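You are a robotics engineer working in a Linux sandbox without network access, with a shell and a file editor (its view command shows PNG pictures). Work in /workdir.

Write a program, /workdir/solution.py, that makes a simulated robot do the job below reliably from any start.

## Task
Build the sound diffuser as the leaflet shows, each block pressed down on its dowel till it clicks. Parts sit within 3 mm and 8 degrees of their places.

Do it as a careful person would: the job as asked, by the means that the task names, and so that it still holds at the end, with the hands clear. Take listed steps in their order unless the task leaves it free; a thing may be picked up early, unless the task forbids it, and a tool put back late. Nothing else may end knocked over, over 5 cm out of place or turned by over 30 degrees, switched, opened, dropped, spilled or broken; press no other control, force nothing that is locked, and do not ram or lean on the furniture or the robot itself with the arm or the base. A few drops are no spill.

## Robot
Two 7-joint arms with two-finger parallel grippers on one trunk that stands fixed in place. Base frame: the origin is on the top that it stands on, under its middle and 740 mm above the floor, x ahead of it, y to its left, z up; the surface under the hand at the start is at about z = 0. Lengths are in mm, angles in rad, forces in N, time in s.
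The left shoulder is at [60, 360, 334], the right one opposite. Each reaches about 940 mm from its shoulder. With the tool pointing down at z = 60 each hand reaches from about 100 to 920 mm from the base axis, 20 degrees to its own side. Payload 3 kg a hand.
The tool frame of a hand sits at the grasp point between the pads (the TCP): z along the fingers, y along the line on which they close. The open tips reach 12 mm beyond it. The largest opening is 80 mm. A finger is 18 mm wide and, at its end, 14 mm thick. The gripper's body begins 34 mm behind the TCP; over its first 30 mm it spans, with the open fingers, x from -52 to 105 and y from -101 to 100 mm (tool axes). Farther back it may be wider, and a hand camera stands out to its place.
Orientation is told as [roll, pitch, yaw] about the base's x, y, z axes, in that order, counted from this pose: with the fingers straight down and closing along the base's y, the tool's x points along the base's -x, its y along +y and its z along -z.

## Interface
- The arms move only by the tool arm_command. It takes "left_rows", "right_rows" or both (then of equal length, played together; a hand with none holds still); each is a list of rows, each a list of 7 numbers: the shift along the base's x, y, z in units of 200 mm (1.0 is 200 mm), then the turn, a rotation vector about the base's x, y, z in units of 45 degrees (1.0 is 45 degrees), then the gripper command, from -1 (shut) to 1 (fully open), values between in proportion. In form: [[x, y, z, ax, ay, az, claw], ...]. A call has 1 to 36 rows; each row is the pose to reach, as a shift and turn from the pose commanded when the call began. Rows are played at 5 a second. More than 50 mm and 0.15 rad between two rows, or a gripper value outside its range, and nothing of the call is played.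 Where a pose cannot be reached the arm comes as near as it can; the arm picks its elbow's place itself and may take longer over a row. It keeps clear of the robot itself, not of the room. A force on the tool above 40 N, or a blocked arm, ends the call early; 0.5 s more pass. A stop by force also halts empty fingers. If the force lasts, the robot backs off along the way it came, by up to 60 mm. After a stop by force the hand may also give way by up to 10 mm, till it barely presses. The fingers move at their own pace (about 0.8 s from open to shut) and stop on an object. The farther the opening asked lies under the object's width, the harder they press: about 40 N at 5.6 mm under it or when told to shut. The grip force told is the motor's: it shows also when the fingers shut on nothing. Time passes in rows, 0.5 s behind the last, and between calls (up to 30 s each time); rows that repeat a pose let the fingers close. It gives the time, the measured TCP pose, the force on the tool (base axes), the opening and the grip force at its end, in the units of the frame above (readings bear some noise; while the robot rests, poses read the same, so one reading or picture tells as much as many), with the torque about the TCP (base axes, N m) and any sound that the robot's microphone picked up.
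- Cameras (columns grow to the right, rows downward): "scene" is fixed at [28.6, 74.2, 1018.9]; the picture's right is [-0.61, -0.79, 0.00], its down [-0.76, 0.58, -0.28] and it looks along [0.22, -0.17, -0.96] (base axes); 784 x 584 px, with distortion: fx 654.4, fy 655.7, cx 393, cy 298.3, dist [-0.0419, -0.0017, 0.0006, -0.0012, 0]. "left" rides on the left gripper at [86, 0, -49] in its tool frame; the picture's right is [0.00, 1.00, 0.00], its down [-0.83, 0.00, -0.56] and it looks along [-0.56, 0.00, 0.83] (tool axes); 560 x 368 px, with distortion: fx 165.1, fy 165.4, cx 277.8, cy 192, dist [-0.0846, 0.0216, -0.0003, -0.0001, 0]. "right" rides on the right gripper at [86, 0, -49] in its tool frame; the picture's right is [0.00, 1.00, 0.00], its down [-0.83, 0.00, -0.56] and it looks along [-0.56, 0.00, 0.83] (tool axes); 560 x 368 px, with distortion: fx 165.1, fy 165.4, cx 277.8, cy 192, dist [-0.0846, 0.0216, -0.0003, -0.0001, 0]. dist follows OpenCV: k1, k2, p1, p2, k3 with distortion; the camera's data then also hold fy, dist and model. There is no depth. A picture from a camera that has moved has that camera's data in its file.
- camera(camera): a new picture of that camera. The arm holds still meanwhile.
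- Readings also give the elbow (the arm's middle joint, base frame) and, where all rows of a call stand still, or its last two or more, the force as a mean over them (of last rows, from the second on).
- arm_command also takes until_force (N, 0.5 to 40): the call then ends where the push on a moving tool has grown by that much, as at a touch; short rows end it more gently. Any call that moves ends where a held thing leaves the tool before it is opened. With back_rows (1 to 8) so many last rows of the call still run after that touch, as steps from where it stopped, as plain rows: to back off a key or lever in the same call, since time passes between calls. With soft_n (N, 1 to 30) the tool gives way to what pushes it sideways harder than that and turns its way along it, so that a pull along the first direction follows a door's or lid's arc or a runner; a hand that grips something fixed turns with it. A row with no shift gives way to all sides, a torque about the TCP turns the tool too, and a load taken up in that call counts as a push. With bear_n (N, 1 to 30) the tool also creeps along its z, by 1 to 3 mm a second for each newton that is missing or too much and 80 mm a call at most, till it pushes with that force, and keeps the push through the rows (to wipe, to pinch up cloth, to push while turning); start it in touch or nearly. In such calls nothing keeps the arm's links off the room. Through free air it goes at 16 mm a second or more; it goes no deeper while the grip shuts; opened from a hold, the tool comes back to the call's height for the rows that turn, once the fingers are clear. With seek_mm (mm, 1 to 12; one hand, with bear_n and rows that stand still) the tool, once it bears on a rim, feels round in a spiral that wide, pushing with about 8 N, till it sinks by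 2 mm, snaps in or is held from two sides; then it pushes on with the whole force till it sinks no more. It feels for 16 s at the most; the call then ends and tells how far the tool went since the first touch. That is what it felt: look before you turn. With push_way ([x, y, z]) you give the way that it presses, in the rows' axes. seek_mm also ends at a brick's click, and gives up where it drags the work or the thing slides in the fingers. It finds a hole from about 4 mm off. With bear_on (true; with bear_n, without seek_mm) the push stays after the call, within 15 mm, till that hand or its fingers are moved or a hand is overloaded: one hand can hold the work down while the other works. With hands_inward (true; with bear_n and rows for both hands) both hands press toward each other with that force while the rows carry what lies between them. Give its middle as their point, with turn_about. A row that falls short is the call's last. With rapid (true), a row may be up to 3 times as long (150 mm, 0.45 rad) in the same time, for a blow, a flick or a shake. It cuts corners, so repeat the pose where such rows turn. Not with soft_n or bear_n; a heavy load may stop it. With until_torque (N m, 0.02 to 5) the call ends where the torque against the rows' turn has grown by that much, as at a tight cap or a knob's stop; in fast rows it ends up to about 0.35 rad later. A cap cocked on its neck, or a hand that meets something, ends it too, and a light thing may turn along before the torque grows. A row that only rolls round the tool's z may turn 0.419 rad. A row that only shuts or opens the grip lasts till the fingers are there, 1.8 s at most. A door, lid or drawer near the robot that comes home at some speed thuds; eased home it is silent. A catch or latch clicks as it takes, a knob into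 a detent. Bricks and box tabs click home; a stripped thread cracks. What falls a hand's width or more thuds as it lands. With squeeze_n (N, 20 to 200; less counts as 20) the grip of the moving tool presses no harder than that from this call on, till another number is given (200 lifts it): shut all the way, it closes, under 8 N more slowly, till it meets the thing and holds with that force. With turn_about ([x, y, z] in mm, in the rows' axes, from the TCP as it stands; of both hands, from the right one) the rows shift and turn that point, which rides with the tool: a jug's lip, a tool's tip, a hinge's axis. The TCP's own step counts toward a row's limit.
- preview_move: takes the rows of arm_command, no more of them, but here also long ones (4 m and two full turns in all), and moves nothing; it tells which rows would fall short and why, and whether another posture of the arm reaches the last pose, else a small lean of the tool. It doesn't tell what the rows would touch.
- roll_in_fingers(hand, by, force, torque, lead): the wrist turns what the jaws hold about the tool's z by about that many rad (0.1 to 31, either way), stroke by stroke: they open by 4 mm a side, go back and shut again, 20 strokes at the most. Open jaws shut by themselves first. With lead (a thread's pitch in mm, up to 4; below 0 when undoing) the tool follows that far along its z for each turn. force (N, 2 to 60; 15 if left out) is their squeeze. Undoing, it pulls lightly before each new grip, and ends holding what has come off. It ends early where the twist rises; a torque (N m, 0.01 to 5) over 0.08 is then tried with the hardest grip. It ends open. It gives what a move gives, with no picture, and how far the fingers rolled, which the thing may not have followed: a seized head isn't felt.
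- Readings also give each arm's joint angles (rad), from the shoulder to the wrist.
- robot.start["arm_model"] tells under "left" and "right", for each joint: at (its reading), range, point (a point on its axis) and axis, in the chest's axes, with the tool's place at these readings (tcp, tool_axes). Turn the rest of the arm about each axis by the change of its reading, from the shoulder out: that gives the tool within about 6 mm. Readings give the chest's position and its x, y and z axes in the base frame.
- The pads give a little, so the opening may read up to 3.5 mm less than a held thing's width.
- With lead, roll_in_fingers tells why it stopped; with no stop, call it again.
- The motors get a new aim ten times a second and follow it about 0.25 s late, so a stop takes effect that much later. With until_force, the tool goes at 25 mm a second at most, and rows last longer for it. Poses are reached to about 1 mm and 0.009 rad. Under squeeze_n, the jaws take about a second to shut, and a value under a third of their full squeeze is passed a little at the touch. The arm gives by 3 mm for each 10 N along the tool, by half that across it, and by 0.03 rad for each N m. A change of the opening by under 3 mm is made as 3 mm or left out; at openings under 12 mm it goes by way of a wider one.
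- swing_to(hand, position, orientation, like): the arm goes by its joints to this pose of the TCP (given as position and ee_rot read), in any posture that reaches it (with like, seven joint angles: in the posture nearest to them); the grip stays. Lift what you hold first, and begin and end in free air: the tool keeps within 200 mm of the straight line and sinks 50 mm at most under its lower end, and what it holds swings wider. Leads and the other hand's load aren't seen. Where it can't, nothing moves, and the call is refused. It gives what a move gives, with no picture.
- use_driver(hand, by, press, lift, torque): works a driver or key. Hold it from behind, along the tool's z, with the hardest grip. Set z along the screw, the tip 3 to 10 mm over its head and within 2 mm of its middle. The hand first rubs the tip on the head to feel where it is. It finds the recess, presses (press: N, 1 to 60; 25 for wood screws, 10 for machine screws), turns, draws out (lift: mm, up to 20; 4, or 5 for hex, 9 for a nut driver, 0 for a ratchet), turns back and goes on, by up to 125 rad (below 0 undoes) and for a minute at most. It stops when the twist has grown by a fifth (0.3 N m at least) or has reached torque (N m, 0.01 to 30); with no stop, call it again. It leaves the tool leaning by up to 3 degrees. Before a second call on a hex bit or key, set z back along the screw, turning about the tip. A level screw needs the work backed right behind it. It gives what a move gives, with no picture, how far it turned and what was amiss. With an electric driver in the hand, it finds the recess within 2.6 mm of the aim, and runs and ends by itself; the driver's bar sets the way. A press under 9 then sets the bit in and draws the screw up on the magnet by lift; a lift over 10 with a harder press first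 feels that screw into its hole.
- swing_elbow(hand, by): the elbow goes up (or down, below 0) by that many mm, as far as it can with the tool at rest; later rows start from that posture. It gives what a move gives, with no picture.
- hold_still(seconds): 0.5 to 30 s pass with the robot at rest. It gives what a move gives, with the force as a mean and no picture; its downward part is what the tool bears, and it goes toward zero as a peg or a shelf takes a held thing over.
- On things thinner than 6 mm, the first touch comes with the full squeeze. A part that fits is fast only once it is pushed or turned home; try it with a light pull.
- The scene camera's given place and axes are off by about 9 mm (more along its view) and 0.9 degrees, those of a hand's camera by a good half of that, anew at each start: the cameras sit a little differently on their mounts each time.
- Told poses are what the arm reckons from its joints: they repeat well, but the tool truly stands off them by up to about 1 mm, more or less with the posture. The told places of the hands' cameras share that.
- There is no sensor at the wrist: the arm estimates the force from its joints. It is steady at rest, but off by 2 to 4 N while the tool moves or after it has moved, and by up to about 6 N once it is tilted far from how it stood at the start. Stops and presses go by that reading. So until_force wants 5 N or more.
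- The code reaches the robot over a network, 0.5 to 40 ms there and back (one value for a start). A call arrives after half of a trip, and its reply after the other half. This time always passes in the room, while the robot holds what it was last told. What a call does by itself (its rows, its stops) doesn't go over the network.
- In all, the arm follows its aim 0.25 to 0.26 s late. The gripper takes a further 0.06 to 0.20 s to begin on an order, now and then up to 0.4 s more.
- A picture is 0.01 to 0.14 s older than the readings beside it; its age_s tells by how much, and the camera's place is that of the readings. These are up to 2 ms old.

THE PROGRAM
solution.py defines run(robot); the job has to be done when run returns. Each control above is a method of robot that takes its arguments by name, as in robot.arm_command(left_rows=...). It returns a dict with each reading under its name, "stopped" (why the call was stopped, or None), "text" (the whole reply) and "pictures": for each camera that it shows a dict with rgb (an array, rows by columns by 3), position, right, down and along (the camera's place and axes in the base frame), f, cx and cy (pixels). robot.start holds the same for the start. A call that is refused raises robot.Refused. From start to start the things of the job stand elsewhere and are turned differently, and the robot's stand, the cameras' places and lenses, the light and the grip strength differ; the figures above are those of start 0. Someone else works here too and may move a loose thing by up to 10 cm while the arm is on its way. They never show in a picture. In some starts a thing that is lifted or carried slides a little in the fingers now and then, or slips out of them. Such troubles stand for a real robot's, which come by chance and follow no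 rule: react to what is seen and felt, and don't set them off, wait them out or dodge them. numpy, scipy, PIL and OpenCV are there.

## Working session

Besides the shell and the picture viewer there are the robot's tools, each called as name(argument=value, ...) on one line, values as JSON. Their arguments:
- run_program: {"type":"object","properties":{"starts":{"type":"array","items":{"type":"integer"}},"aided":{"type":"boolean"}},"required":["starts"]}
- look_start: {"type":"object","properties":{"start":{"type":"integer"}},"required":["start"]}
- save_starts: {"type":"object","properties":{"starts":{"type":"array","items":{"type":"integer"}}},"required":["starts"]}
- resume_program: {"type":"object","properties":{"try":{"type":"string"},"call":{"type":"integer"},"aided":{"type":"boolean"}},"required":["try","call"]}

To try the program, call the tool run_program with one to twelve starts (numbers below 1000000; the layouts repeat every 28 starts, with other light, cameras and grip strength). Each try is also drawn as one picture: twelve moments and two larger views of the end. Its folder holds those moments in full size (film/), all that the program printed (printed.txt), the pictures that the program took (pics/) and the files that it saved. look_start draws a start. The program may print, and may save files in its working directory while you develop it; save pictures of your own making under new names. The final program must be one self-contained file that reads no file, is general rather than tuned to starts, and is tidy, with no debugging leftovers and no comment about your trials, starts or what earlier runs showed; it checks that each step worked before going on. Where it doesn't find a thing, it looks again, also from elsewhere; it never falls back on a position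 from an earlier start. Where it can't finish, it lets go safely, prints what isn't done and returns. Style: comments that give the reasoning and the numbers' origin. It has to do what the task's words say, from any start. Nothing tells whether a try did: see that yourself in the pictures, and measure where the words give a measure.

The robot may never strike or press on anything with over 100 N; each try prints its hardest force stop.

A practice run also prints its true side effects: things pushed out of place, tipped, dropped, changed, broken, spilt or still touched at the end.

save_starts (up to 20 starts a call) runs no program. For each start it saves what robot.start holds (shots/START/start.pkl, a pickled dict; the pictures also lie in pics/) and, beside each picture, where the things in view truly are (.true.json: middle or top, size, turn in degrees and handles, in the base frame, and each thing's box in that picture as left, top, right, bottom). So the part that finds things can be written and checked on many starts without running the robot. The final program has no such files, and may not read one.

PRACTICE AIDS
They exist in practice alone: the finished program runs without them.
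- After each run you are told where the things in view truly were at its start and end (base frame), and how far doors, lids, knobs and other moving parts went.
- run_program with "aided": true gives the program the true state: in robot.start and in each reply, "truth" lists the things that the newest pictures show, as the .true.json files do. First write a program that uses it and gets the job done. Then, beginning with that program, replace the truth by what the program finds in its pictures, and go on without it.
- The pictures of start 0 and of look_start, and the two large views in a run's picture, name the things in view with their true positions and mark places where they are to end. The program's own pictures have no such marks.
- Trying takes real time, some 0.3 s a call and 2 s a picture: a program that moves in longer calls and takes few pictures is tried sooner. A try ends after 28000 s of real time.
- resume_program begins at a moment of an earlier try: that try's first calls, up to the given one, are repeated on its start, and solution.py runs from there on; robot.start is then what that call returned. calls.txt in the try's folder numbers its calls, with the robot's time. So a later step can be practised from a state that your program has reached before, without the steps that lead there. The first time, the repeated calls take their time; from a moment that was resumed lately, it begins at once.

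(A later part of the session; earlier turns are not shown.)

run_program(starts=[22,14,1,4,9,12,15,18,20,25], aided=true)

```text
start 22: the program ran to its end; ended at 62 s after 37 calls; force stops 0; side effects: none; picture: runs/008_start22/film.png
truly, at the start (base frame, mm): diffuser backboard middle [265.0, 130.0, 17.0], turned -86.0 degrees; pale wooden block middle [216.0, 409.0, 17.0], turned -137.0 degrees; pale wooden block middle [210.0, -50.0, 17.0], turned -87.0 degrees; pale wooden block middle [235.0, 316.0, 17.0], turned -46.0 degrees; pale wooden block middle [210.0, -125.0, 17.0], turned -88.0 degrees; honey wooden block middle [210.0, -200.0, 29.0], turned -89.0 degrees; honey wooden block middle [285.0, -50.0, 29.0], turned -86.0 degrees; honey wooden block middle [300.0, 472.0, 29.0], turned -89.0 degrees; honey wooden block middle [303.0, 397.0, 29.0], turned -90.0 degrees; red wooden block middle [285.0, -125.0, 42.0], turned -86.0 degrees; red wooden block middle [305.0, 322.0, 42.0], turned -91.0 degrees; red wooden block middle [285.0, -200.0, 42.0], turned -89.0 degrees; red wooden block middle [360.0, -50.0, 42.0], turned -88.0 degrees; dark wooden block middle [375.0, 475.0, 54.0], turned -92.0 degrees; dark wooden block middle [360.0, -125.0, 54.0], turned -87.0 degrees; dark wooden block middle [378.0, 400.0, 54.0], turned -88.0 degrees
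truly, at the end (base frame, mm): diffuser backboard middle [265.0, 130.0, 17.0], turned -86.0 degrees; pale wooden block middle [216.0, 409.0, 17.0], turned -137.0 degrees; pale wooden block middle [210.0, -50.0, 17.0], turned -87.0 degrees; pale wooden block middle [235.0, 316.0, 17.0], turned -46.0 degrees; pale wooden block middle [210.0, -125.0, 17.0], turned -88.0 degrees; honey wooden block middle [210.0, -200.0, 29.0], turned -89.0 degrees; honey wooden block middle [285.0, -50.0, 29.0], turned -86.0 degrees; honey wooden block middle [300.0, 472.0, 29.0], turned -89.0 degrees; honey wooden block middle [303.0, 397.0, 29.0], turned -90.0 degrees; red wooden block middle [285.0, -125.0, 42.0], turned -86.0 degrees; red wooden block middle [305.0, 322.0, 42.0], turned -91.0 degrees; red wooden block middle [285.0, -200.0, 42.0], turned -89.0 degrees; red wooden block middle [360.0, -50.0, 42.0], turned -88.0 degrees; dark wooden block middle [375.0, 475.0, 54.0], turned -92.0 degrees; dark wooden block middle [360.0, -125.0, 54.0], turned -87.0 degrees; dark wooden block middle [378.0, 400.0, 54.0], turned -88.0 degrees

start 14: the program ran to its end; ended at 62 s after 37 calls; force stops 0; side effects: none; picture: runs/008_start14/film.png
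truly, at the start (base frame, mm): diffuser backboard middle [251.0, -60.0, 17.0], turned -93.0 degrees; pale wooden block middle [216.0, 136.0, 17.0], turned 141.0 degrees; pale wooden block middle [210.0, -250.0, 17.0], turned -87.0 degrees; pale wooden block middle [210.0, -325.0, 17.0], turned -88.0 degrees; honey wooden block middle [210.0, -400.0, 29.0], turned -89.0 degrees; honey wooden block middle [285.0, -250.0, 29.0], turned -86.0 degrees; honey wooden block middle [285.0, 270.0, 29.0], turned -92.0 degrees; honey wooden block middle [285.0, 195.0, 29.0], turned -92.0 degrees; red wooden block middle [285.0, -325.0, 42.0], turned -86.0 degrees; red wooden block middle [285.0, 120.0, 42.0], turned -93.0 degrees; red wooden block middle [285.0, -400.0, 42.0], turned -89.0 degrees; red wooden block middle [360.0, -250.0, 42.0], turned -88.0 degrees; dark wooden block middle [360.0, 270.0, 54.0], turned -94.0 degrees; dark wooden block middle [360.0, -325.0, 54.0], turned -87.0 degrees; dark wooden block middle [360.0, 195.0, 54.0], turned -90.0 degrees; dark wooden block middle [360.0, 120.0, 54.0], turned -93.0 degrees
truly, at the end (base frame, mm): diffuser backboard middle [251.0, -60.0, 17.0], turned -93.0 degrees; pale wooden block middle [216.0, 136.0, 17.0], turned 141.0 degrees; pale wooden block middle [210.0, -250.0, 17.0], turned -87.0 degrees; pale wooden block middle [210.0, -325.0, 17.0], turned -88.0 degrees; honey wooden block middle [210.0, -400.0, 29.0], turned -89.0 degrees; honey wooden block middle [197.0, 205.0, 23.0], turned -3.0 degrees; honey wooden block middle [285.0, -250.0, 29.0], turned -86.0 degrees; honey wooden block middle [285.0, 270.0, 29.0], turned -92.0 degrees; honey wooden block middle [285.0, 195.0, 29.0], turned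 -92.0 degrees; red wooden block middle [285.0, -325.0, 42.0], turned -86.0 degrees; red wooden block middle [285.0, 120.0, 42.0], turned -93.0 degrees; red wooden block middle [285.0, -400.0, 42.0], turned -89.0 degrees; red wooden block middle [360.0, -250.0, 42.0], turned -88.0 degrees; dark wooden block middle [360.0, 270.0, 54.0], turned -94.0 degrees; dark wooden block middle [360.0, -325.0, 54.0], turned -87.0 degrees; dark wooden block middle [360.0, 195.0, 54.0], turned -90.0 degrees

start 1: the program ran to its end; ended at 64 s after 37 calls; force stops 0; side effects: none; picture: runs/008_start1/film.png
truly, at the start (base frame, mm): diffuser backboard middle [274.0, -73.0, 17.0], turned -87.0 degrees; pale wooden block middle [210.0, -250.0, 17.0], turned -87.0 degrees; pale wooden block middle [210.0, -325.0, 17.0], turned -88.0 degrees; honey wooden block middle [210.0, -400.0, 29.0], turned -89.0 degrees; honey wooden block middle [285.0, -250.0, 29.0], turned -86.0 degrees; honey wooden block middle [285.0, 270.0, 29.0], turned -92.0 degrees; honey wooden block middle [285.0, 195.0, 29.0], turned -92.0 degrees; red wooden block middle [285.0, -325.0, 42.0], turned -86.0 degrees; red wooden block middle [285.0, 120.0, 42.0], turned -93.0 degrees; red wooden block middle [285.0, -400.0, 42.0], turned -89.0 degrees; red wooden block middle [360.0, -250.0, 42.0], turned -88.0 degrees; dark wooden block middle [360.0, 270.0, 54.0], turned -94.0 degrees; dark wooden block middle [360.0, -325.0, 54.0], turned -87.0 degrees; dark wooden block middle [360.0, 195.0, 54.0], turned -90.0 degrees; dark wooden block middle [360.0, 120.0, 54.0], turned -93.0 degrees; dark wooden block middle [360.0, -400.0, 54.0], turned -86.0 degrees
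truly, at the end (base frame, mm): diffuser backboard middle [274.0, -73.0, 17.0], turned -87.0 degrees; pale wooden block middle [210.0, -250.0, 17.0], turned -87.0 degrees; pale wooden block middle [197.0, 132.0, 17.0], turned 164.0 degrees; pale wooden block middle [210.0, -325.0, 17.0], turned -88.0 degrees; honey wooden block middle [210.0, -400.0, 29.0], turned -89.0 degrees; honey wooden block middle [285.0, -250.0, 29.0], turned -86.0 degrees; honey wooden block middle [285.0, 270.0, 29.0], turned -92.0 degrees; honey wooden block middle [285.0, 195.0, 29.0], turned -92.0 degrees; red wooden block middle [285.0, -325.0, 42.0], turned -86.0 degrees; red wooden block middle [285.0, 120.0, 42.0], turned -93.0 degrees; red wooden block middle [285.0, -400.0, 42.0], turned -89.0 degrees; red wooden block middle [360.0, -250.0, 42.0], turned -88.0 degrees; dark wooden block middle [360.0, 270.0, 54.0], turned -94.0 degrees; dark wooden block middle [360.0, -325.0, 54.0], turned -87.0 degrees; dark wooden block middle [360.0, 195.0, 54.0], turned -90.0 degrees; dark wooden block middle [360.0, 120.0, 54.0], turned -93.0 degrees

start 4: the program ran to its end; ended at 63 s after 37 calls; force stops 0; side effects: none; picture: runs/008_start4/film.png
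truly, at the start (base frame, mm): diffuser backboard middle [277.0, -76.0, 17.0], turned -89.0 degrees; pale wooden block middle [213.0, 204.0, 17.0], turned -163.0 degrees; pale wooden block middle [210.0, -250.0, 17.0], turned -87.0 degrees; pale wooden block middle [116.0, 196.0, 13.0], turned 28.0 degrees; pale wooden block middle [210.0, -325.0, 17.0], turned -88.0 degrees; honey wooden block middle [210.0, -400.0, 29.0], turned -89.0 degrees; honey wooden block middle [285.0, -250.0, 29.0], turned -86.0 degrees; honey wooden block middle [289.0, 271.0, 29.0], turned -90.0 degrees; honey wooden block middle [291.0, 196.0, 29.0], turned -90.0 degrees; red wooden block middle [285.0, -325.0, 42.0], turned -86.0 degrees; red wooden block middle [294.0, 121.0, 42.0], turned -92.0 degrees; red wooden block middle [285.0, -400.0, 42.0], turned -89.0 degrees; red wooden block middle [360.0, -250.0, 42.0], turned -88.0 degrees; dark wooden block middle [364.0, 274.0, 54.0], turned -92.0 degrees; dark wooden block middle [360.0, -325.0, 54.0], turned -87.0 degrees; dark wooden block middle [366.0, 199.0, 54.0], turned -88.0 degrees
truly, at the end (base frame, mm): diffuser backboard middle [277.0, -76.0, 17.0], turned -89.0 degrees; pale wooden block middle [213.0, 204.0, 17.0], turned -163.0 degrees; pale wooden block middle [210.0, -250.0, 17.0], turned -87.0 degrees; pale wooden block middle [116.0, 196.0, 13.0], turned 28.0 degrees; pale wooden block middle [210.0, -325.0, 17.0], turned -88.0 degrees; honey wooden block middle [210.0, -400.0, 29.0], turned -89.0 degrees; honey wooden block middle [285.0, -250.0, 29.0], turned -86.0 degrees; honey wooden block middle [289.0, 271.0, 29.0], turned -90.0 degrees; honey wooden block middle [291.0, 196.0, 29.0], turned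 -90.0 degrees; red wooden block middle [285.0, -325.0, 42.0], turned -86.0 degrees; red wooden block middle [294.0, 121.0, 42.0], turned -92.0 degrees; red wooden block middle [285.0, -400.0, 42.0], turned -89.0 degrees; red wooden block middle [360.0, -250.0, 42.0], turned -88.0 degrees; dark wooden block middle [364.0, 274.0, 54.0], turned -92.0 degrees; dark wooden block middle [360.0, -325.0, 54.0], turned -87.0 degrees; dark wooden block middle [366.0, 199.0, 54.0], turned -88.0 degrees

start 9: the program ran to its end; ended at 61 s after 37 calls; force stops 0; side effects: none; picture: runs/008_start9/film.png
truly, at the start (base frame, mm): diffuser backboard middle [259.0, -63.0, 17.0], turned -87.0 degrees; pale wooden block middle [136.0, 205.0, 13.0], turned 173.0 degrees; pale wooden block middle [210.0, -250.0, 17.0], turned -87.0 degrees; pale wooden block middle [210.0, 195.0, 17.0], turned -94.0 degrees; pale wooden block middle [210.0, -325.0, 17.0], turned -88.0 degrees; honey wooden block middle [210.0, -400.0, 29.0], turned -89.0 degrees; honey wooden block middle [285.0, -250.0, 29.0], turned -86.0 degrees; honey wooden block middle [285.0, 270.0, 29.0], turned -92.0 degrees; honey wooden block middle [285.0, 195.0, 29.0], turned -92.0 degrees; red wooden block middle [285.0, -325.0, 42.0], turned -86.0 degrees; red wooden block middle [285.0, 120.0, 42.0], turned -93.0 degrees; red wooden block middle [285.0, -400.0, 42.0], turned -89.0 degrees; red wooden block middle [360.0, -250.0, 42.0], turned -88.0 degrees; dark wooden block middle [360.0, 270.0, 54.0], turned -94.0 degrees; dark wooden block middle [360.0, -325.0, 54.0], turned -87.0 degrees; dark wooden block middle [360.0, 195.0, 54.0], turned -90.0 degrees
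truly, at the end (base frame, mm): diffuser backboard middle [259.0, -63.0, 17.0], turned -87.0 degrees; pale wooden block middle [136.0, 205.0, 13.0], turned 173.0 degrees; pale wooden block middle [210.0, -250.0, 17.0], turned -87.0 degrees; pale wooden block middle [210.0, 195.0, 17.0], turned -94.0 degrees; pale wooden block middle [210.0, -325.0, 17.0], turned -88.0 degrees; honey wooden block middle [210.0, -400.0, 29.0], turned -89.0 degrees; honey wooden block middle [285.0, -250.0, 29.0], turned -86.0 degrees; honey wooden block middle [285.0, 270.0, 29.0], turned -92.0 degrees; honey wooden block middle [285.0, 195.0, 29.0], turned -92.0 degrees; red wooden block middle [285.0, -325.0, 42.0], turned -86.0 degrees; red wooden block middle [285.0, 120.0, 42.0], turned -93.0 degrees; red wooden block middle [285.0, -400.0, 42.0], turned -89.0 degrees; red wooden block middle [360.0, -250.0, 42.0], turned -88.0 degrees; dark wooden block middle [360.0, 270.0, 54.0], turned -94.0 degrees; dark wooden block middle [360.0, -325.0, 54.0], turned -87.0 degrees; dark wooden block middle [360.0, 195.0, 54.0], turned -90.0 degrees

start 12: the program ran to its end; ended at 63 s after 37 calls; force stops 0; side effects: none; picture: runs/008_start12/film.png
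truly, at the start (base frame, mm): diffuser backboard middle [278.0, -51.0, 17.0], turned -91.0 degrees; pale wooden block middle [224.0, 277.0, 17.0], turned -90.0 degrees; pale wooden block middle [210.0, -250.0, 17.0], turned -87.0 degrees; pale wooden block middle [210.0, -325.0, 17.0], turned -88.0 degrees; honey wooden block middle [210.0, -400.0, 29.0], turned -89.0 degrees; honey wooden block middle [285.0, -250.0, 29.0], turned -86.0 degrees; honey wooden block middle [299.0, 277.0, 29.0], turned -92.0 degrees; honey wooden block middle [299.0, 202.0, 29.0], turned -92.0 degrees; red wooden block middle [285.0, -325.0, 42.0], turned -86.0 degrees; red wooden block middle [299.0, 127.0, 42.0], turned -94.0 degrees; red wooden block middle [285.0, -400.0, 42.0], turned -89.0 degrees; red wooden block middle [360.0, -250.0, 42.0], turned -88.0 degrees; dark wooden block middle [374.0, 276.0, 54.0], turned -94.0 degrees; dark wooden block middle [360.0, -325.0, 54.0], turned -87.0 degrees; dark wooden block middle [374.0, 201.0, 54.0], turned -90.0 degrees; dark wooden block middle [374.0, 126.0, 54.0], turned -93.0 degrees
truly, at the end (base frame, mm): diffuser backboard middle [278.0, -51.0, 17.0], turned -91.0 degrees; pale wooden block middle [224.0, 277.0, 17.0], turned -90.0 degrees; pale wooden block middle [210.0, -250.0, 17.0], turned -87.0 degrees; pale wooden block middle [210.0, -325.0, 17.0], turned -88.0 degrees; honey wooden block middle [210.0, -400.0, 29.0], turned -89.0 degrees; honey wooden block middle [285.0, -250.0, 29.0], turned -86.0 degrees; honey wooden block middle [299.0, 277.0, 29.0], turned -92.0 degrees; honey wooden block middle [299.0, 202.0, 29.0], turned -92.0 degrees; red wooden block middle [285.0, -325.0, 42.0], turned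 -86.0 degrees; red wooden block middle [299.0, 127.0, 42.0], turned -94.0 degrees; red wooden block middle [285.0, -400.0, 42.0], turned -89.0 degrees; red wooden block middle [360.0, -250.0, 42.0], turned -88.0 degrees; dark wooden block middle [374.0, 276.0, 54.0], turned -94.0 degrees; dark wooden block middle [360.0, -325.0, 54.0], turned -87.0 degrees; dark wooden block middle [374.0, 201.0, 54.0], turned -90.0 degrees; dark wooden block middle [374.0, 126.0, 54.0], turned -93.0 degrees

start 15: the program ran to its end; ended at 60 s after 37 calls; force stops 0; side effects: none; picture: runs/008_start15/film.png
truly, at the start (base frame, mm): diffuser backboard middle [274.0, -65.0, 17.0], turned -90.0 degrees; pale wooden block middle [216.0, 213.0, 17.0], turned -73.0 degrees; pale wooden block middle [210.0, -250.0, 17.0], turned -87.0 degrees; pale wooden block middle [210.0, -325.0, 17.0], turned -88.0 degrees; honey wooden block middle [210.0, -400.0, 29.0], turned -89.0 degrees; honey wooden block middle [285.0, -250.0, 29.0], turned -86.0 degrees; honey wooden block middle [269.0, 268.0, 29.0], turned -80.0 degrees; honey wooden block middle [285.0, 195.0, 29.0], turned -80.0 degrees; red wooden block middle [285.0, -325.0, 42.0], turned -86.0 degrees; red wooden block middle [301.0, 122.0, 42.0], turned -81.0 degrees; red wooden block middle [285.0, -400.0, 42.0], turned -89.0 degrees; red wooden block middle [360.0, -250.0, 42.0], turned -88.0 degrees; dark wooden block middle [343.0, 284.0, 54.0], turned -82.0 degrees; dark wooden block middle [360.0, -325.0, 54.0], turned -87.0 degrees; dark wooden block middle [358.0, 211.0, 54.0], turned -78.0 degrees; dark wooden block middle [374.0, 137.0, 54.0], turned -81.0 degrees
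truly, at the end (base frame, mm): diffuser backboard middle [274.0, -65.0, 17.0], turned -90.0 degrees; pale wooden block middle [216.0, 213.0, 17.0], turned -73.0 degrees; pale wooden block middle [210.0, -250.0, 17.0], turned -87.0 degrees; pale wooden block middle [131.0, 167.0, 13.0], turned -171.0 degrees; pale wooden block middle [210.0, -325.0, 17.0], turned -88.0 degrees; honey wooden block middle [210.0, -400.0, 29.0], turned -89.0 degrees; honey wooden block middle [285.0, -250.0, 29.0], turned -86.0 degrees; honey wooden block middle [269.0, 268.0, 29.0], turned -80.0 degrees; honey wooden block middle [285.0, 195.0, 29.0], turned -80.0 degrees; red wooden block middle [285.0, -325.0, 42.0], turned -86.0 degrees; red wooden block middle [301.0, 122.0, 42.0], turned -81.0 degrees; red wooden block middle [285.0, -400.0, 42.0], turned -89.0 degrees; red wooden block middle [360.0, -250.0, 42.0], turned -88.0 degrees; dark wooden block middle [343.0, 284.0, 54.0], turned -82.0 degrees; dark wooden block middle [360.0, -325.0, 54.0], turned -87.0 degrees; dark wooden block middle [358.0, 211.0, 54.0], turned -78.0 degrees

start 18: the program ran to its end; ended at 65 s after 37 calls; force stops 0; side effects: none; picture: runs/008_start18/film.png
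truly, at the start (base frame, mm): diffuser backboard middle [263.0, -57.0, 17.0], turned -90.0 degrees; pale wooden block middle [210.0, -250.0, 17.0], turned -87.0 degrees; pale wooden block middle [210.0, -325.0, 17.0], turned -88.0 degrees; honey wooden block middle [210.0, -400.0, 29.0], turned -89.0 degrees; honey wooden block middle [285.0, -250.0, 29.0], turned -86.0 degrees; honey wooden block middle [285.0, 270.0, 29.0], turned -92.0 degrees; honey wooden block middle [285.0, 195.0, 29.0], turned -92.0 degrees; red wooden block middle [285.0, -325.0, 42.0], turned -86.0 degrees; red wooden block middle [285.0, 120.0, 42.0], turned -93.0 degrees; red wooden block middle [285.0, -400.0, 42.0], turned -89.0 degrees; red wooden block middle [360.0, -250.0, 42.0], turned -88.0 degrees; dark wooden block middle [360.0, 270.0, 54.0], turned -94.0 degrees; dark wooden block middle [360.0, -325.0, 54.0], turned -87.0 degrees; dark wooden block middle [360.0, 195.0, 54.0], turned -90.0 degrees; dark wooden block middle [360.0, 120.0, 54.0], turned -93.0 degrees; dark wooden block middle [360.0, -400.0, 54.0], turned -86.0 degrees
truly, at the end (base frame, mm): diffuser backboard middle [263.0, -57.0, 17.0], turned -90.0 degrees; pale wooden block middle [210.0, 270.0, 17.0], turned -90.0 degrees; pale wooden block middle [210.0, -250.0, 17.0], turned -87.0 degrees; pale wooden block middle [193.0, 178.0, 17.0], turned 177.0 degrees; pale wooden block middle [210.0, -325.0, 17.0], turned -88.0 degrees; honey wooden block middle [210.0, -400.0, 29.0], turned -89.0 degrees; honey wooden block middle [115.0, 136.0, 19.0], turned -91.0 degrees; honey wooden block middle [285.0, -250.0, 29.0], turned -86.0 degrees; honey wooden block middle [285.0, 270.0, 29.0], turned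 -92.0 degrees; honey wooden block middle [285.0, 195.0, 29.0], turned -92.0 degrees; red wooden block middle [285.0, -325.0, 42.0], turned -86.0 degrees; red wooden block middle [285.0, 120.0, 42.0], turned -93.0 degrees; red wooden block middle [285.0, -400.0, 42.0], turned -89.0 degrees; red wooden block middle [360.0, -250.0, 42.0], turned -88.0 degrees; dark wooden block middle [360.0, 270.0, 54.0], turned -94.0 degrees; dark wooden block middle [360.0, -325.0, 54.0], turned -87.0 degrees

start 20: the program ran to its end; ended at 63 s after 37 calls; force stops 0; side effects: none; picture: runs/008_start20/film.png
truly, at the start (base frame, mm): diffuser backboard middle [278.0, -68.0, 17.0], turned -95.0 degrees; pale wooden block middle [140.0, 232.0, 13.0], turned 95.0 degrees; pale wooden block middle [210.0, -250.0, 17.0], turned -87.0 degrees; pale wooden block middle [141.0, 155.0, 13.0], turned -82.0 degrees; pale wooden block middle [210.0, -325.0, 17.0], turned -88.0 degrees; honey wooden block middle [210.0, -400.0, 29.0], turned -89.0 degrees; honey wooden block middle [285.0, -250.0, 29.0], turned -86.0 degrees; red wooden block middle [285.0, -325.0, 42.0], turned -86.0 degrees; red wooden block middle [285.0, 120.0, 42.0], turned -93.0 degrees; red wooden block middle [285.0, -400.0, 42.0], turned -89.0 degrees; red wooden block middle [360.0, -250.0, 42.0], turned -88.0 degrees; dark wooden block middle [360.0, 270.0, 54.0], turned -94.0 degrees; dark wooden block middle [360.0, -325.0, 54.0], turned -87.0 degrees; dark wooden block middle [360.0, 195.0, 54.0], turned -90.0 degrees; dark wooden block middle [360.0, 120.0, 54.0], turned -93.0 degrees; dark wooden block middle [360.0, -400.0, 54.0], turned -86.0 degrees
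truly, at the end (base frame, mm): diffuser backboard middle [278.0, -68.0, 17.0], turned -95.0 degrees; pale wooden block middle [140.0, 232.0, 13.0], turned 95.0 degrees; pale wooden block middle [210.0, -250.0, 17.0], turned -87.0 degrees; pale wooden block middle [141.0, 155.0, 13.0], turned -82.0 degrees; pale wooden block middle [210.0, -325.0, 17.0], turned -88.0 degrees; honey wooden block middle [210.0, -400.0, 29.0], turned -89.0 degrees; honey wooden block middle [201.0, 178.0, 23.0], turned -2.0 degrees; honey wooden block middle [285.0, -250.0, 29.0], turned -86.0 degrees; honey wooden block middle [285.0, 270.0, 29.0], turned -92.0 degrees; honey wooden block middle [285.0, 195.0, 29.0], turned -92.0 degrees; red wooden block middle [285.0, -325.0, 42.0], turned -86.0 degrees; red wooden block middle [285.0, 120.0, 42.0], turned -93.0 degrees; red wooden block middle [285.0, -400.0, 42.0], turned -89.0 degrees; red wooden block middle [360.0, -250.0, 42.0], turned -88.0 degrees; dark wooden block middle [360.0, 270.0, 54.0], turned -94.0 degrees; dark wooden block middle [360.0, -325.0, 54.0], turned -87.0 degrees

start 25: the program ran to its end; ended at 63 s after 37 calls; force stops 0; side effects: none; picture: runs/008_start25/film.png
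truly, at the start (base frame, mm): diffuser backboard middle [256.0, -58.0, 17.0], turned -94.0 degrees; pale wooden block middle [224.0, 222.0, 17.0], turned -60.0 degrees; pale wooden block middle [210.0, -250.0, 17.0], turned -87.0 degrees; pale wooden block middle [210.0, -325.0, 17.0], turned -88.0 degrees; honey wooden block middle [210.0, -400.0, 29.0], turned -89.0 degrees; honey wooden block middle [285.0, -250.0, 29.0], turned -86.0 degrees; honey wooden block middle [291.0, 274.0, 29.0], turned -91.0 degrees; honey wooden block middle [291.0, 199.0, 29.0], turned -92.0 degrees; red wooden block middle [285.0, -325.0, 42.0], turned -86.0 degrees; red wooden block middle [291.0, 124.0, 42.0], turned -93.0 degrees; red wooden block middle [285.0, -400.0, 42.0], turned -89.0 degrees; red wooden block middle [360.0, -250.0, 42.0], turned -88.0 degrees; dark wooden block middle [366.0, 274.0, 54.0], turned -94.0 degrees; dark wooden block middle [360.0, -325.0, 54.0], turned -87.0 degrees; dark wooden block middle [366.0, 199.0, 54.0], turned -90.0 degrees; dark wooden block middle [366.0, 124.0, 54.0], turned -93.0 degrees
truly, at the end (base frame, mm): diffuser backboard middle [256.0, -58.0, 17.0], turned -94.0 degrees; pale wooden block middle [224.0, 222.0, 17.0], turned -60.0 degrees; pale wooden block middle [210.0, -250.0, 17.0], turned -87.0 degrees; pale wooden block middle [210.0, -325.0, 17.0], turned -88.0 degrees; honey wooden block middle [210.0, -400.0, 29.0], turned -89.0 degrees; honey wooden block middle [122.0, 224.0, 19.0], turned -111.0 degrees; honey wooden block middle [285.0, -250.0, 29.0], turned -86.0 degrees; honey wooden block middle [291.0, 274.0, 29.0], turned -91.0 degrees; honey wooden block middle [291.0, 199.0, 29.0], turned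 -92.0 degrees; red wooden block middle [285.0, -325.0, 42.0], turned -86.0 degrees; red wooden block middle [291.0, 124.0, 42.0], turned -93.0 degrees; red wooden block middle [285.0, -400.0, 42.0], turned -89.0 degrees; red wooden block middle [360.0, -250.0, 42.0], turned -88.0 degrees; dark wooden block middle [366.0, 274.0, 54.0], turned -94.0 degrees; dark wooden block middle [360.0, -325.0, 54.0], turned -87.0 degrees; dark wooden block middle [366.0, 199.0, 54.0], turned -90.0 degrees
```

run_program(starts=[0,2,3,5,6,7,8,10,11], aided=true)

```text
start 0: the program ran to its end; ended at 62 s after 37 calls; force stops 0; side effects: none; picture: runs/009_start0/film.png
truly, at the start (base frame, mm): diffuser backboard middle [256.0, -71.0, 17.0], turned -92.0 degrees; pale wooden block middle [137.0, 233.0, 13.0], turned 128.0 degrees; pale wooden block middle [210.0, -250.0, 17.0], turned -87.0 degrees; pale wooden block middle [212.0, 146.0, 17.0], turned -82.0 degrees; pale wooden block middle [210.0, -325.0, 17.0], turned -88.0 degrees; honey wooden block middle [210.0, -400.0, 29.0], turned -89.0 degrees; honey wooden block middle [130.0, 98.0, 19.0], turned -147.0 degrees; honey wooden block middle [285.0, -250.0, 29.0], turned -86.0 degrees; honey wooden block middle [285.0, 270.0, 29.0], turned -92.0 degrees; honey wooden block middle [285.0, 195.0, 29.0], turned -92.0 degrees; red wooden block middle [285.0, -325.0, 42.0], turned -86.0 degrees; red wooden block middle [285.0, 120.0, 42.0], turned -93.0 degrees; red wooden block middle [285.0, -400.0, 42.0], turned -89.0 degrees; red wooden block middle [360.0, -250.0, 42.0], turned -88.0 degrees; dark wooden block middle [360.0, 270.0, 54.0], turned -94.0 degrees; dark wooden block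 middle [360.0, -325.0, 54.0], turned -87.0 degrees
truly, at the end (base frame, mm): diffuser backboard middle [256.0, -71.0, 17.0], turned -92.0 degrees; pale wooden block middle [137.0, 233.0, 13.0], turned 128.0 degrees; pale wooden block middle [210.0, -250.0, 17.0], turned -87.0 degrees; pale wooden block middle [212.0, 146.0, 17.0], turned -82.0 degrees; pale wooden block middle [210.0, -325.0, 17.0], turned -88.0 degrees; honey wooden block middle [210.0, -400.0, 29.0], turned -89.0 degrees; honey wooden block middle [130.0, 98.0, 19.0], turned -147.0 degrees; honey wooden block middle [285.0, -250.0, 29.0], turned -86.0 degrees; honey wooden block middle [285.0, 270.0, 29.0], turned -92.0 degrees; honey wooden block middle [285.0, 195.0, 29.0], turned -92.0 degrees; red wooden block middle [285.0, -325.0, 42.0], turned -86.0 degrees; red wooden block middle [285.0, 120.0, 42.0], turned -93.0 degrees; red wooden block middle [285.0, -400.0, 42.0], turned -89.0 degrees; red wooden block middle [360.0, -250.0, 42.0], turned -88.0 degrees; dark wooden block middle [360.0, 270.0, 54.0], turned -94.0 degrees; dark wooden block middle [360.0, -325.0, 54.0], turned -87.0 degrees

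start 2: the program ran to its end; ended at 66 s after 37 calls; force stops 0; side effects: none; picture: runs/009_start2/film.png
truly, at the start (base frame, mm): diffuser backboard middle [247.0, 39.0, 17.0], turned -90.0 degrees; pale wooden block middle [43.0, 223.0, 13.0], turned 171.0 degrees; pale wooden block middle [210.0, -150.0, 17.0], turned -87.0 degrees; pale wooden block middle [220.0, 299.0, 17.0], turned -116.0 degrees; pale wooden block middle [210.0, -225.0, 17.0], turned -88.0 degrees; honey wooden block middle [210.0, -300.0, 29.0], turned -89.0 degrees; honey wooden block middle [210.0, 220.0, 29.0], turned -94.0 degrees; honey wooden block middle [285.0, -150.0, 29.0], turned -86.0 degrees; honey wooden block middle [285.0, 370.0, 29.0], turned -92.0 degrees; honey wooden block middle [285.0, 295.0, 29.0], turned -92.0 degrees; red wooden block middle [285.0, -225.0, 42.0], turned -86.0 degrees; red wooden block middle [285.0, 220.0, 42.0], turned -93.0 degrees; red wooden block middle [285.0, -300.0, 42.0], turned -89.0 degrees; red wooden block middle [360.0, -150.0, 42.0], turned -88.0 degrees; dark wooden block middle [360.0, 370.0, 54.0], turned -94.0 degrees; dark wooden block middle [360.0, -225.0, 54.0], turned -87.0 degrees
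truly, at the end (base frame, mm): diffuser backboard middle [247.0, 39.0, 17.0], turned -90.0 degrees; pale wooden block middle [43.0, 223.0, 13.0], turned 171.0 degrees; pale wooden block middle [210.0, -150.0, 17.0], turned -87.0 degrees; pale wooden block middle [220.0, 299.0, 17.0], turned -116.0 degrees; pale wooden block middle [210.0, -225.0, 17.0], turned -88.0 degrees; honey wooden block middle [210.0, -300.0, 29.0], turned -89.0 degrees; honey wooden block middle [210.0, 220.0, 29.0], turned -94.0 degrees; honey wooden block middle [285.0, -150.0, 29.0], turned -86.0 degrees; honey wooden block middle [285.0, 370.0, 29.0], turned -92.0 degrees; honey wooden block middle [285.0, 295.0, 29.0], turned -92.0 degrees; red wooden block middle [285.0, -225.0, 42.0], turned -86.0 degrees; red wooden block middle [285.0, 220.0, 42.0], turned -93.0 degrees; red wooden block middle [285.0, -300.0, 42.0], turned -89.0 degrees; red wooden block middle [360.0, -150.0, 42.0], turned -88.0 degrees; dark wooden block middle [360.0, 370.0, 54.0], turned -94.0 degrees; dark wooden block middle [360.0, -225.0, 54.0], turned -87.0 degrees

start 3: the program ran to its end; ended at 64 s after 37 calls; force stops 0; side effects: none; picture: runs/009_start3/film.png
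truly, at the start (base frame, mm): diffuser backboard middle [269.0, -75.0, 17.0], turned -87.0 degrees; pale wooden block middle [210.0, 270.0, 17.0], turned -90.0 degrees; pale wooden block middle [210.0, -250.0, 17.0], turned -87.0 degrees; pale wooden block middle [225.0, 183.0, 17.0], turned 177.0 degrees; pale wooden block middle [210.0, -325.0, 17.0], turned -88.0 degrees; honey wooden block middle [210.0, -400.0, 29.0], turned -89.0 degrees; honey wooden block middle [46.0, 146.0, 19.0], turned 69.0 degrees; honey wooden block middle [285.0, -250.0, 29.0], turned -86.0 degrees; honey wooden block middle [285.0, 270.0, 29.0], turned -92.0 degrees; honey wooden block middle [285.0, 195.0, 29.0], turned -92.0 degrees; red wooden block middle [285.0, -325.0, 42.0], turned -86.0 degrees; red wooden block middle [285.0, 120.0, 42.0], turned -93.0 degrees; red wooden block middle [285.0, -400.0, 42.0], turned -89.0 degrees; red wooden block middle [360.0, -250.0, 42.0], turned -88.0 degrees; dark wooden block middle [360.0, 270.0, 54.0], turned -94.0 degrees; dark wooden block middle [360.0, -325.0, 54.0], turned -87.0 degrees
truly, at the end (base frame, mm): diffuser backboard middle [269.0, -75.0, 17.0], turned -87.0 degrees; pale wooden block middle [210.0, 270.0, 17.0], turned -90.0 degrees; pale wooden block middle [210.0, -250.0, 17.0], turned -87.0 degrees; pale wooden block middle [225.0, 183.0, 17.0], turned 177.0 degrees; pale wooden block middle [210.0, -325.0, 17.0], turned -88.0 degrees; honey wooden block middle [210.0, -400.0, 29.0], turned -89.0 degrees; honey wooden block middle [46.0, 146.0, 19.0], turned 69.0 degrees; honey wooden block middle [285.0, -250.0, 29.0], turned -86.0 degrees; honey wooden block middle [285.0, 270.0, 29.0], turned -92.0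 degrees; honey wooden block middle [285.0, 195.0, 29.0], turned -92.0 degrees; red wooden block middle [285.0, -325.0, 42.0], turned -86.0 degrees; red wooden block middle [285.0, 120.0, 42.0], turned -93.0 degrees; red wooden block middle [285.0, -400.0, 42.0], turned -89.0 degrees; red wooden block middle [360.0, -250.0, 42.0], turned -88.0 degrees; dark wooden block middle [360.0, 270.0, 54.0], turned -94.0 degrees; dark wooden block middle [360.0, -325.0, 54.0], turned -87.0 degrees

start 5: the program ran to its end; ended at 65 s after 37 calls; force stops 0; side effects: none; picture: runs/009_start5/film.png
truly, at the start (base frame, mm): diffuser backboard middle [262.0, -62.0, 17.0], turned -90.0 degrees; pale wooden block middle [215.0, 194.0, 17.0], turned 75.0 degrees; pale wooden block middle [210.0, -250.0, 17.0], turned -87.0 degrees; pale wooden block middle [117.0, 190.0, 13.0], turned 117.0 degrees; pale wooden block middle [210.0, -325.0, 17.0], turned -88.0 degrees; honey wooden block middle [210.0, -400.0, 29.0], turned -89.0 degrees; honey wooden block middle [235.0, 104.0, 23.0], turned -6.0 degrees; honey wooden block middle [285.0, -250.0, 29.0], turned -86.0 degrees; honey wooden block middle [291.0, 270.0, 29.0], turned -92.0 degrees; honey wooden block middle [291.0, 195.0, 29.0], turned -92.0 degrees; red wooden block middle [285.0, -325.0, 42.0], turned -86.0 degrees; red wooden block middle [291.0, 120.0, 42.0], turned -94.0 degrees; red wooden block middle [285.0, -400.0, 42.0], turned -89.0 degrees; red wooden block middle [360.0, -250.0, 42.0], turned -88.0 degrees; dark wooden block middle [366.0, 270.0, 54.0], turned -94.0 degrees; dark wooden block middle [360.0, -325.0, 54.0], turned -87.0 degrees
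truly, at the end (base frame, mm): diffuser backboard middle [262.0, -62.0, 17.0], turned -90.0 degrees; pale wooden block middle [215.0, 194.0, 17.0], turned 75.0 degrees; pale wooden block middle [210.0, -250.0, 17.0], turned -87.0 degrees; pale wooden block middle [117.0, 190.0, 13.0], turned 117.0 degrees; pale wooden block middle [210.0, -325.0, 17.0], turned -88.0 degrees; honey wooden block middle [210.0, -400.0, 29.0], turned -89.0 degrees; honey wooden block middle [235.0, 104.0, 23.0], turned -6.0 degrees; honey wooden block middle [285.0, -250.0, 29.0], turned -86.0 degrees; honey wooden block middle [291.0, 270.0, 29.0], turned -92.0 degrees; honey wooden block middle [291.0, 195.0, 29.0], turned -92.0 degrees; red wooden block middle [285.0, -325.0, 42.0], turned -86.0 degrees; red wooden block middle [291.0, 120.0, 42.0], turned -94.0 degrees; red wooden block middle [285.0, -400.0, 42.0], turned -89.0 degrees; red wooden block middle [360.0, -250.0, 42.0], turned -88.0 degrees; dark wooden block middle [366.0, 270.0, 54.0], turned -94.0 degrees; dark wooden block middle [360.0, -325.0, 54.0], turned -87.0 degrees

start 6: the program ran to its end; ended at 61 s after 37 calls; force stops 0; side effects: none; picture: runs/009_start6/film.png
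truly, at the start (base frame, mm): diffuser backboard middle [274.0, -78.0, 17.0], turned -88.0 degrees; pale wooden block middle [131.0, 236.0, 13.0], turned 72.0 degrees; pale wooden block middle [210.0, -250.0, 17.0], turned -87.0 degrees; pale wooden block middle [81.0, 149.0, 13.0], turned 20.0 degrees; pale wooden block middle [210.0, -325.0, 17.0], turned -88.0 degrees; honey wooden block middle [210.0, -400.0, 29.0], turned -89.0 degrees; honey wooden block middle [210.0, 120.0, 29.0], turned -94.0 degrees; honey wooden block middle [285.0, -250.0, 29.0], turned -86.0 degrees; honey wooden block middle [285.0, 270.0, 29.0], turned -92.0 degrees; honey wooden block middle [285.0, 195.0, 29.0], turned -92.0 degrees; red wooden block middle [285.0, -325.0, 42.0], turned -86.0 degrees; red wooden block middle [285.0, 120.0, 42.0], turned -93.0 degrees; red wooden block middle [285.0, -400.0, 42.0], turned -89.0 degrees; red wooden block middle [360.0, -250.0, 42.0], turned -88.0 degrees; dark wooden block middle [360.0, 270.0, 54.0], turned -94.0 degrees; dark wooden block middle [360.0, -325.0, 54.0], turned -87.0 degrees
truly, at the end (base frame, mm): diffuser backboard middle [274.0, -78.0, 17.0], turned -88.0 degrees; pale wooden block middle [131.0, 236.0, 13.0], turned 72.0 degrees; pale wooden block middle [210.0, -250.0, 17.0], turned -87.0 degrees; pale wooden block middle [81.0, 149.0, 13.0], turned 20.0 degrees; pale wooden block middle [210.0, -325.0, 17.0], turned -88.0 degrees; honey wooden block middle [210.0, -400.0, 29.0], turned -89.0 degrees; honey wooden block middle [210.0, 120.0, 29.0], turned -94.0 degrees; honey wooden block middle [285.0, -250.0, 29.0], turned -86.0 degrees; honey wooden block middle [285.0, 270.0, 29.0], turned -92.0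 degrees; honey wooden block middle [285.0, 195.0, 29.0], turned -92.0 degrees; red wooden block middle [285.0, -325.0, 42.0], turned -86.0 degrees; red wooden block middle [285.0, 120.0, 42.0], turned -93.0 degrees; red wooden block middle [285.0, -400.0, 42.0], turned -89.0 degrees; red wooden block middle [360.0, -250.0, 42.0], turned -88.0 degrees; dark wooden block middle [360.0, 270.0, 54.0], turned -94.0 degrees; dark wooden block middle [360.0, -325.0, 54.0], turned -87.0 degrees

start 7: the program ran to its end; ended at 62 s after 37 calls; force stops 0; side effects: none; picture: runs/009_start7/film.png
truly, at the start (base frame, mm): diffuser backboard middle [248.0, -64.0, 17.0], turned -97.0 degrees; pale wooden block middle [53.0, 148.0, 13.0], turned 98.0 degrees; pale wooden block middle [210.0, -250.0, 17.0], turned -87.0 degrees; pale wooden block middle [210.0, 195.0, 17.0], turned -94.0 degrees; pale wooden block middle [210.0, -325.0, 17.0], turned -88.0 degrees; honey wooden block middle [210.0, -400.0, 29.0], turned -89.0 degrees; honey wooden block middle [210.0, 120.0, 29.0], turned -94.0 degrees; honey wooden block middle [285.0, -250.0, 29.0], turned -86.0 degrees; honey wooden block middle [285.0, 270.0, 29.0], turned -92.0 degrees; honey wooden block middle [285.0, 195.0, 29.0], turned -92.0 degrees; red wooden block middle [285.0, -325.0, 42.0], turned -86.0 degrees; red wooden block middle [285.0, 120.0, 42.0], turned -93.0 degrees; red wooden block middle [285.0, -400.0, 42.0], turned -89.0 degrees; red wooden block middle [360.0, -250.0, 42.0], turned -88.0 degrees; dark wooden block middle [360.0, 270.0, 54.0], turned -94.0 degrees; dark wooden block middle [360.0, -325.0, 54.0], turned -87.0 degrees
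truly, at the end (base frame, mm): diffuser backboard middle [248.0, -64.0, 17.0], turned -97.0 degrees; pale wooden block middle [53.0, 148.0, 13.0], turned 98.0 degrees; pale wooden block middle [210.0, -250.0, 17.0], turned -87.0 degrees; pale wooden block middle [210.0, 195.0, 17.0], turned -94.0 degrees; pale wooden block middle [210.0, -325.0, 17.0], turned -88.0 degrees; honey wooden block middle [210.0, -400.0, 29.0], turned -89.0 degrees; honey wooden block middle [210.0, 120.0, 29.0], turned -94.0 degrees; honey wooden block middle [285.0, -250.0, 29.0], turned -86.0 degrees; honey wooden block middle [285.0, 270.0, 29.0], turned -92.0 degrees; honey wooden block middle [285.0, 195.0, 29.0], turned -92.0 degrees; red wooden block middle [285.0, -325.0, 42.0], turned -86.0 degrees; red wooden block middle [285.0, 120.0, 42.0], turned -93.0 degrees; red wooden block middle [285.0, -400.0, 42.0], turned -89.0 degrees; red wooden block middle [360.0, -250.0, 42.0], turned -88.0 degrees; dark wooden block middle [360.0, 270.0, 54.0], turned -94.0 degrees; dark wooden block middle [360.0, -325.0, 54.0], turned -87.0 degrees

start 8: the program ran to its end; ended at 63 s after 37 calls; force stops 0; side effects: none; picture: runs/009_start8/film.png
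truly, at the start (base frame, mm): diffuser backboard middle [245.0, -51.0, 17.0], turned -90.0 degrees; pale wooden block middle [210.0, 270.0, 17.0], turned -90.0 degrees; pale wooden block middle [210.0, -250.0, 17.0], turned -87.0 degrees; pale wooden block middle [32.0, 136.0, 13.0], turned -27.0 degrees; pale wooden block middle [210.0, -325.0, 17.0], turned -88.0 degrees; honey wooden block middle [210.0, -400.0, 29.0], turned -89.0 degrees; honey wooden block middle [216.0, 191.0, 23.0], turned -153.0 degrees; honey wooden block middle [285.0, -250.0, 29.0], turned -86.0 degrees; honey wooden block middle [285.0, 270.0, 29.0], turned -92.0 degrees; honey wooden block middle [285.0, 195.0, 29.0], turned -92.0 degrees; red wooden block middle [285.0, -325.0, 42.0], turned -86.0 degrees; red wooden block middle [285.0, 120.0, 42.0], turned -93.0 degrees; red wooden block middle [285.0, -400.0, 42.0], turned -89.0 degrees; red wooden block middle [360.0, -250.0, 42.0], turned -88.0 degrees; dark wooden block middle [360.0, 270.0, 54.0], turned -94.0 degrees; dark wooden block middle [360.0, -325.0, 54.0], turned -87.0 degrees
truly, at the end (base frame, mm): diffuser backboard middle [245.0, -51.0, 17.0], turned -90.0 degrees; pale wooden block middle [210.0, 270.0, 17.0], turned -90.0 degrees; pale wooden block middle [210.0, -250.0, 17.0], turned -87.0 degrees; pale wooden block middle [32.0, 136.0, 13.0], turned -27.0 degrees; pale wooden block middle [210.0, -325.0, 17.0], turned -88.0 degrees; honey wooden block middle [210.0, -400.0, 29.0], turned -89.0 degrees; honey wooden block middle [216.0, 191.0, 23.0], turned -153.0 degrees; honey wooden block middle [285.0, -250.0, 29.0], turned -86.0 degrees; honey wooden block middle [285.0, 270.0, 29.0], turned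 -92.0 degrees; honey wooden block middle [285.0, 195.0, 29.0], turned -92.0 degrees; red wooden block middle [285.0, -325.0, 42.0], turned -86.0 degrees; red wooden block middle [285.0, 120.0, 42.0], turned -93.0 degrees; red wooden block middle [285.0, -400.0, 42.0], turned -89.0 degrees; red wooden block middle [360.0, -250.0, 42.0], turned -88.0 degrees; dark wooden block middle [360.0, 270.0, 54.0], turned -94.0 degrees; dark wooden block middle [360.0, -325.0, 54.0], turned -87.0 degrees

start 10: the program ran to its end; ended at 66 s after 37 calls; force stops 0; side effects: none; picture: runs/009_start10/film.png
truly, at the start (base frame, mm): diffuser backboard middle [274.0, -59.0, 17.0], turned -91.0 degrees; pale wooden block middle [126.0, 229.0, 13.0], turned -7.0 degrees; pale wooden block middle [210.0, -250.0, 17.0], turned -87.0 degrees; pale wooden block middle [125.0, 95.0, 13.0], turned -67.0 degrees; pale wooden block middle [210.0, -325.0, 17.0], turned -88.0 degrees; honey wooden block middle [210.0, -400.0, 29.0], turned -89.0 degrees; honey wooden block middle [195.0, 191.0, 23.0], turned -79.0 degrees; honey wooden block middle [285.0, -250.0, 29.0], turned -86.0 degrees; honey wooden block middle [285.0, 270.0, 29.0], turned -92.0 degrees; honey wooden block middle [285.0, 195.0, 29.0], turned -92.0 degrees; red wooden block middle [285.0, -325.0, 42.0], turned -86.0 degrees; red wooden block middle [285.0, 120.0, 42.0], turned -93.0 degrees; red wooden block middle [285.0, -400.0, 42.0], turned -89.0 degrees; red wooden block middle [360.0, -250.0, 42.0], turned -88.0 degrees; dark wooden block middle [360.0, 270.0, 54.0], turned -94.0 degrees; dark wooden block middle [360.0, -325.0, 54.0], turned -87.0 degrees
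truly, at the end (base frame, mm): diffuser backboard middle [274.0, -59.0, 17.0], turned -91.0 degrees; pale wooden block middle [126.0, 229.0, 13.0], turned -7.0 degrees; pale wooden block middle [210.0, -250.0, 17.0], turned -87.0 degrees; pale wooden block middle [125.0, 95.0, 13.0], turned -67.0 degrees; pale wooden block middle [210.0, -325.0, 17.0], turned -88.0 degrees; honey wooden block middle [210.0, -400.0, 29.0], turned -89.0 degrees; honey wooden block middle [195.0, 191.0, 23.0], turned -79.0 degrees; honey wooden block middle [285.0, -250.0, 29.0], turned -86.0 degrees; honey wooden block middle [285.0, 270.0, 29.0], turned -92.0 degrees; honey wooden block middle [285.0, 195.0, 29.0], turned -92.0 degrees; red wooden block middle [285.0, -325.0, 42.0], turned -86.0 degrees; red wooden block middle [285.0, 120.0, 42.0], turned -93.0 degrees; red wooden block middle [285.0, -400.0, 42.0], turned -89.0 degrees; red wooden block middle [360.0, -250.0, 42.0], turned -88.0 degrees; dark wooden block middle [360.0, 270.0, 54.0], turned -94.0 degrees; dark wooden block middle [360.0, -325.0, 54.0], turned -87.0 degrees

start 11: the program ran to its end; ended at 64 s after 37 calls; force stops 0; side effects: none; picture: runs/009_start11/film.png
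truly, at the start (base frame, mm): diffuser backboard middle [242.0, 30.0, 17.0], turned -95.0 degrees; pale wooden block middle [207.0, 300.0, 17.0], turned -50.0 degrees; pale wooden block middle [210.0, -150.0, 17.0], turned -87.0 degrees; pale wooden block middle [36.0, 203.0, 13.0], turned 163.0 degrees; pale wooden block middle [210.0, -225.0, 17.0], turned -88.0 degrees; honey wooden block middle [210.0, -300.0, 29.0], turned -89.0 degrees; honey wooden block middle [224.0, 208.0, 23.0], turned -2.0 degrees; honey wooden block middle [285.0, -150.0, 29.0], turned -86.0 degrees; honey wooden block middle [285.0, 370.0, 29.0], turned -92.0 degrees; honey wooden block middle [285.0, 295.0, 29.0], turned -92.0 degrees; red wooden block middle [285.0, -225.0, 42.0], turned -86.0 degrees; red wooden block middle [285.0, 220.0, 42.0], turned -93.0 degrees; red wooden block middle [285.0, -300.0, 42.0], turned -89.0 degrees; red wooden block middle [360.0, -150.0, 42.0], turned -88.0 degrees; dark wooden block middle [360.0, 370.0, 54.0], turned -94.0 degrees; dark wooden block middle [360.0, -225.0, 54.0], turned -87.0 degrees
truly, at the end (base frame, mm): diffuser backboard middle [242.0, 30.0, 17.0], turned -95.0 degrees; pale wooden block middle [207.0, 300.0, 17.0], turned -50.0 degrees; pale wooden block middle [210.0, -150.0, 17.0], turned -87.0 degrees; pale wooden block middle [36.0, 203.0, 13.0], turned 163.0 degrees; pale wooden block middle [210.0, -225.0, 17.0], turned -88.0 degrees; honey wooden block middle [210.0, -300.0, 29.0], turned -89.0 degrees; honey wooden block middle [224.0, 208.0, 23.0], turned -2.0 degrees; honey wooden block middle [285.0, -150.0, 29.0], turned -86.0 degrees; honey wooden block middle [285.0, 370.0, 29.0], turned -92.0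 degrees; honey wooden block middle [285.0, 295.0, 29.0], turned -92.0 degrees; red wooden block middle [285.0, -225.0, 42.0], turned -86.0 degrees; red wooden block middle [285.0, 220.0, 42.0], turned -93.0 degrees; red wooden block middle [285.0, -300.0, 42.0], turned -89.0 degrees; red wooden block middle [360.0, -150.0, 42.0], turned -88.0 degrees; dark wooden block middle [360.0, 370.0, 54.0], turned -94.0 degrees; dark wooden block middle [360.0, -225.0, 54.0], turned -87.0 degrees
```

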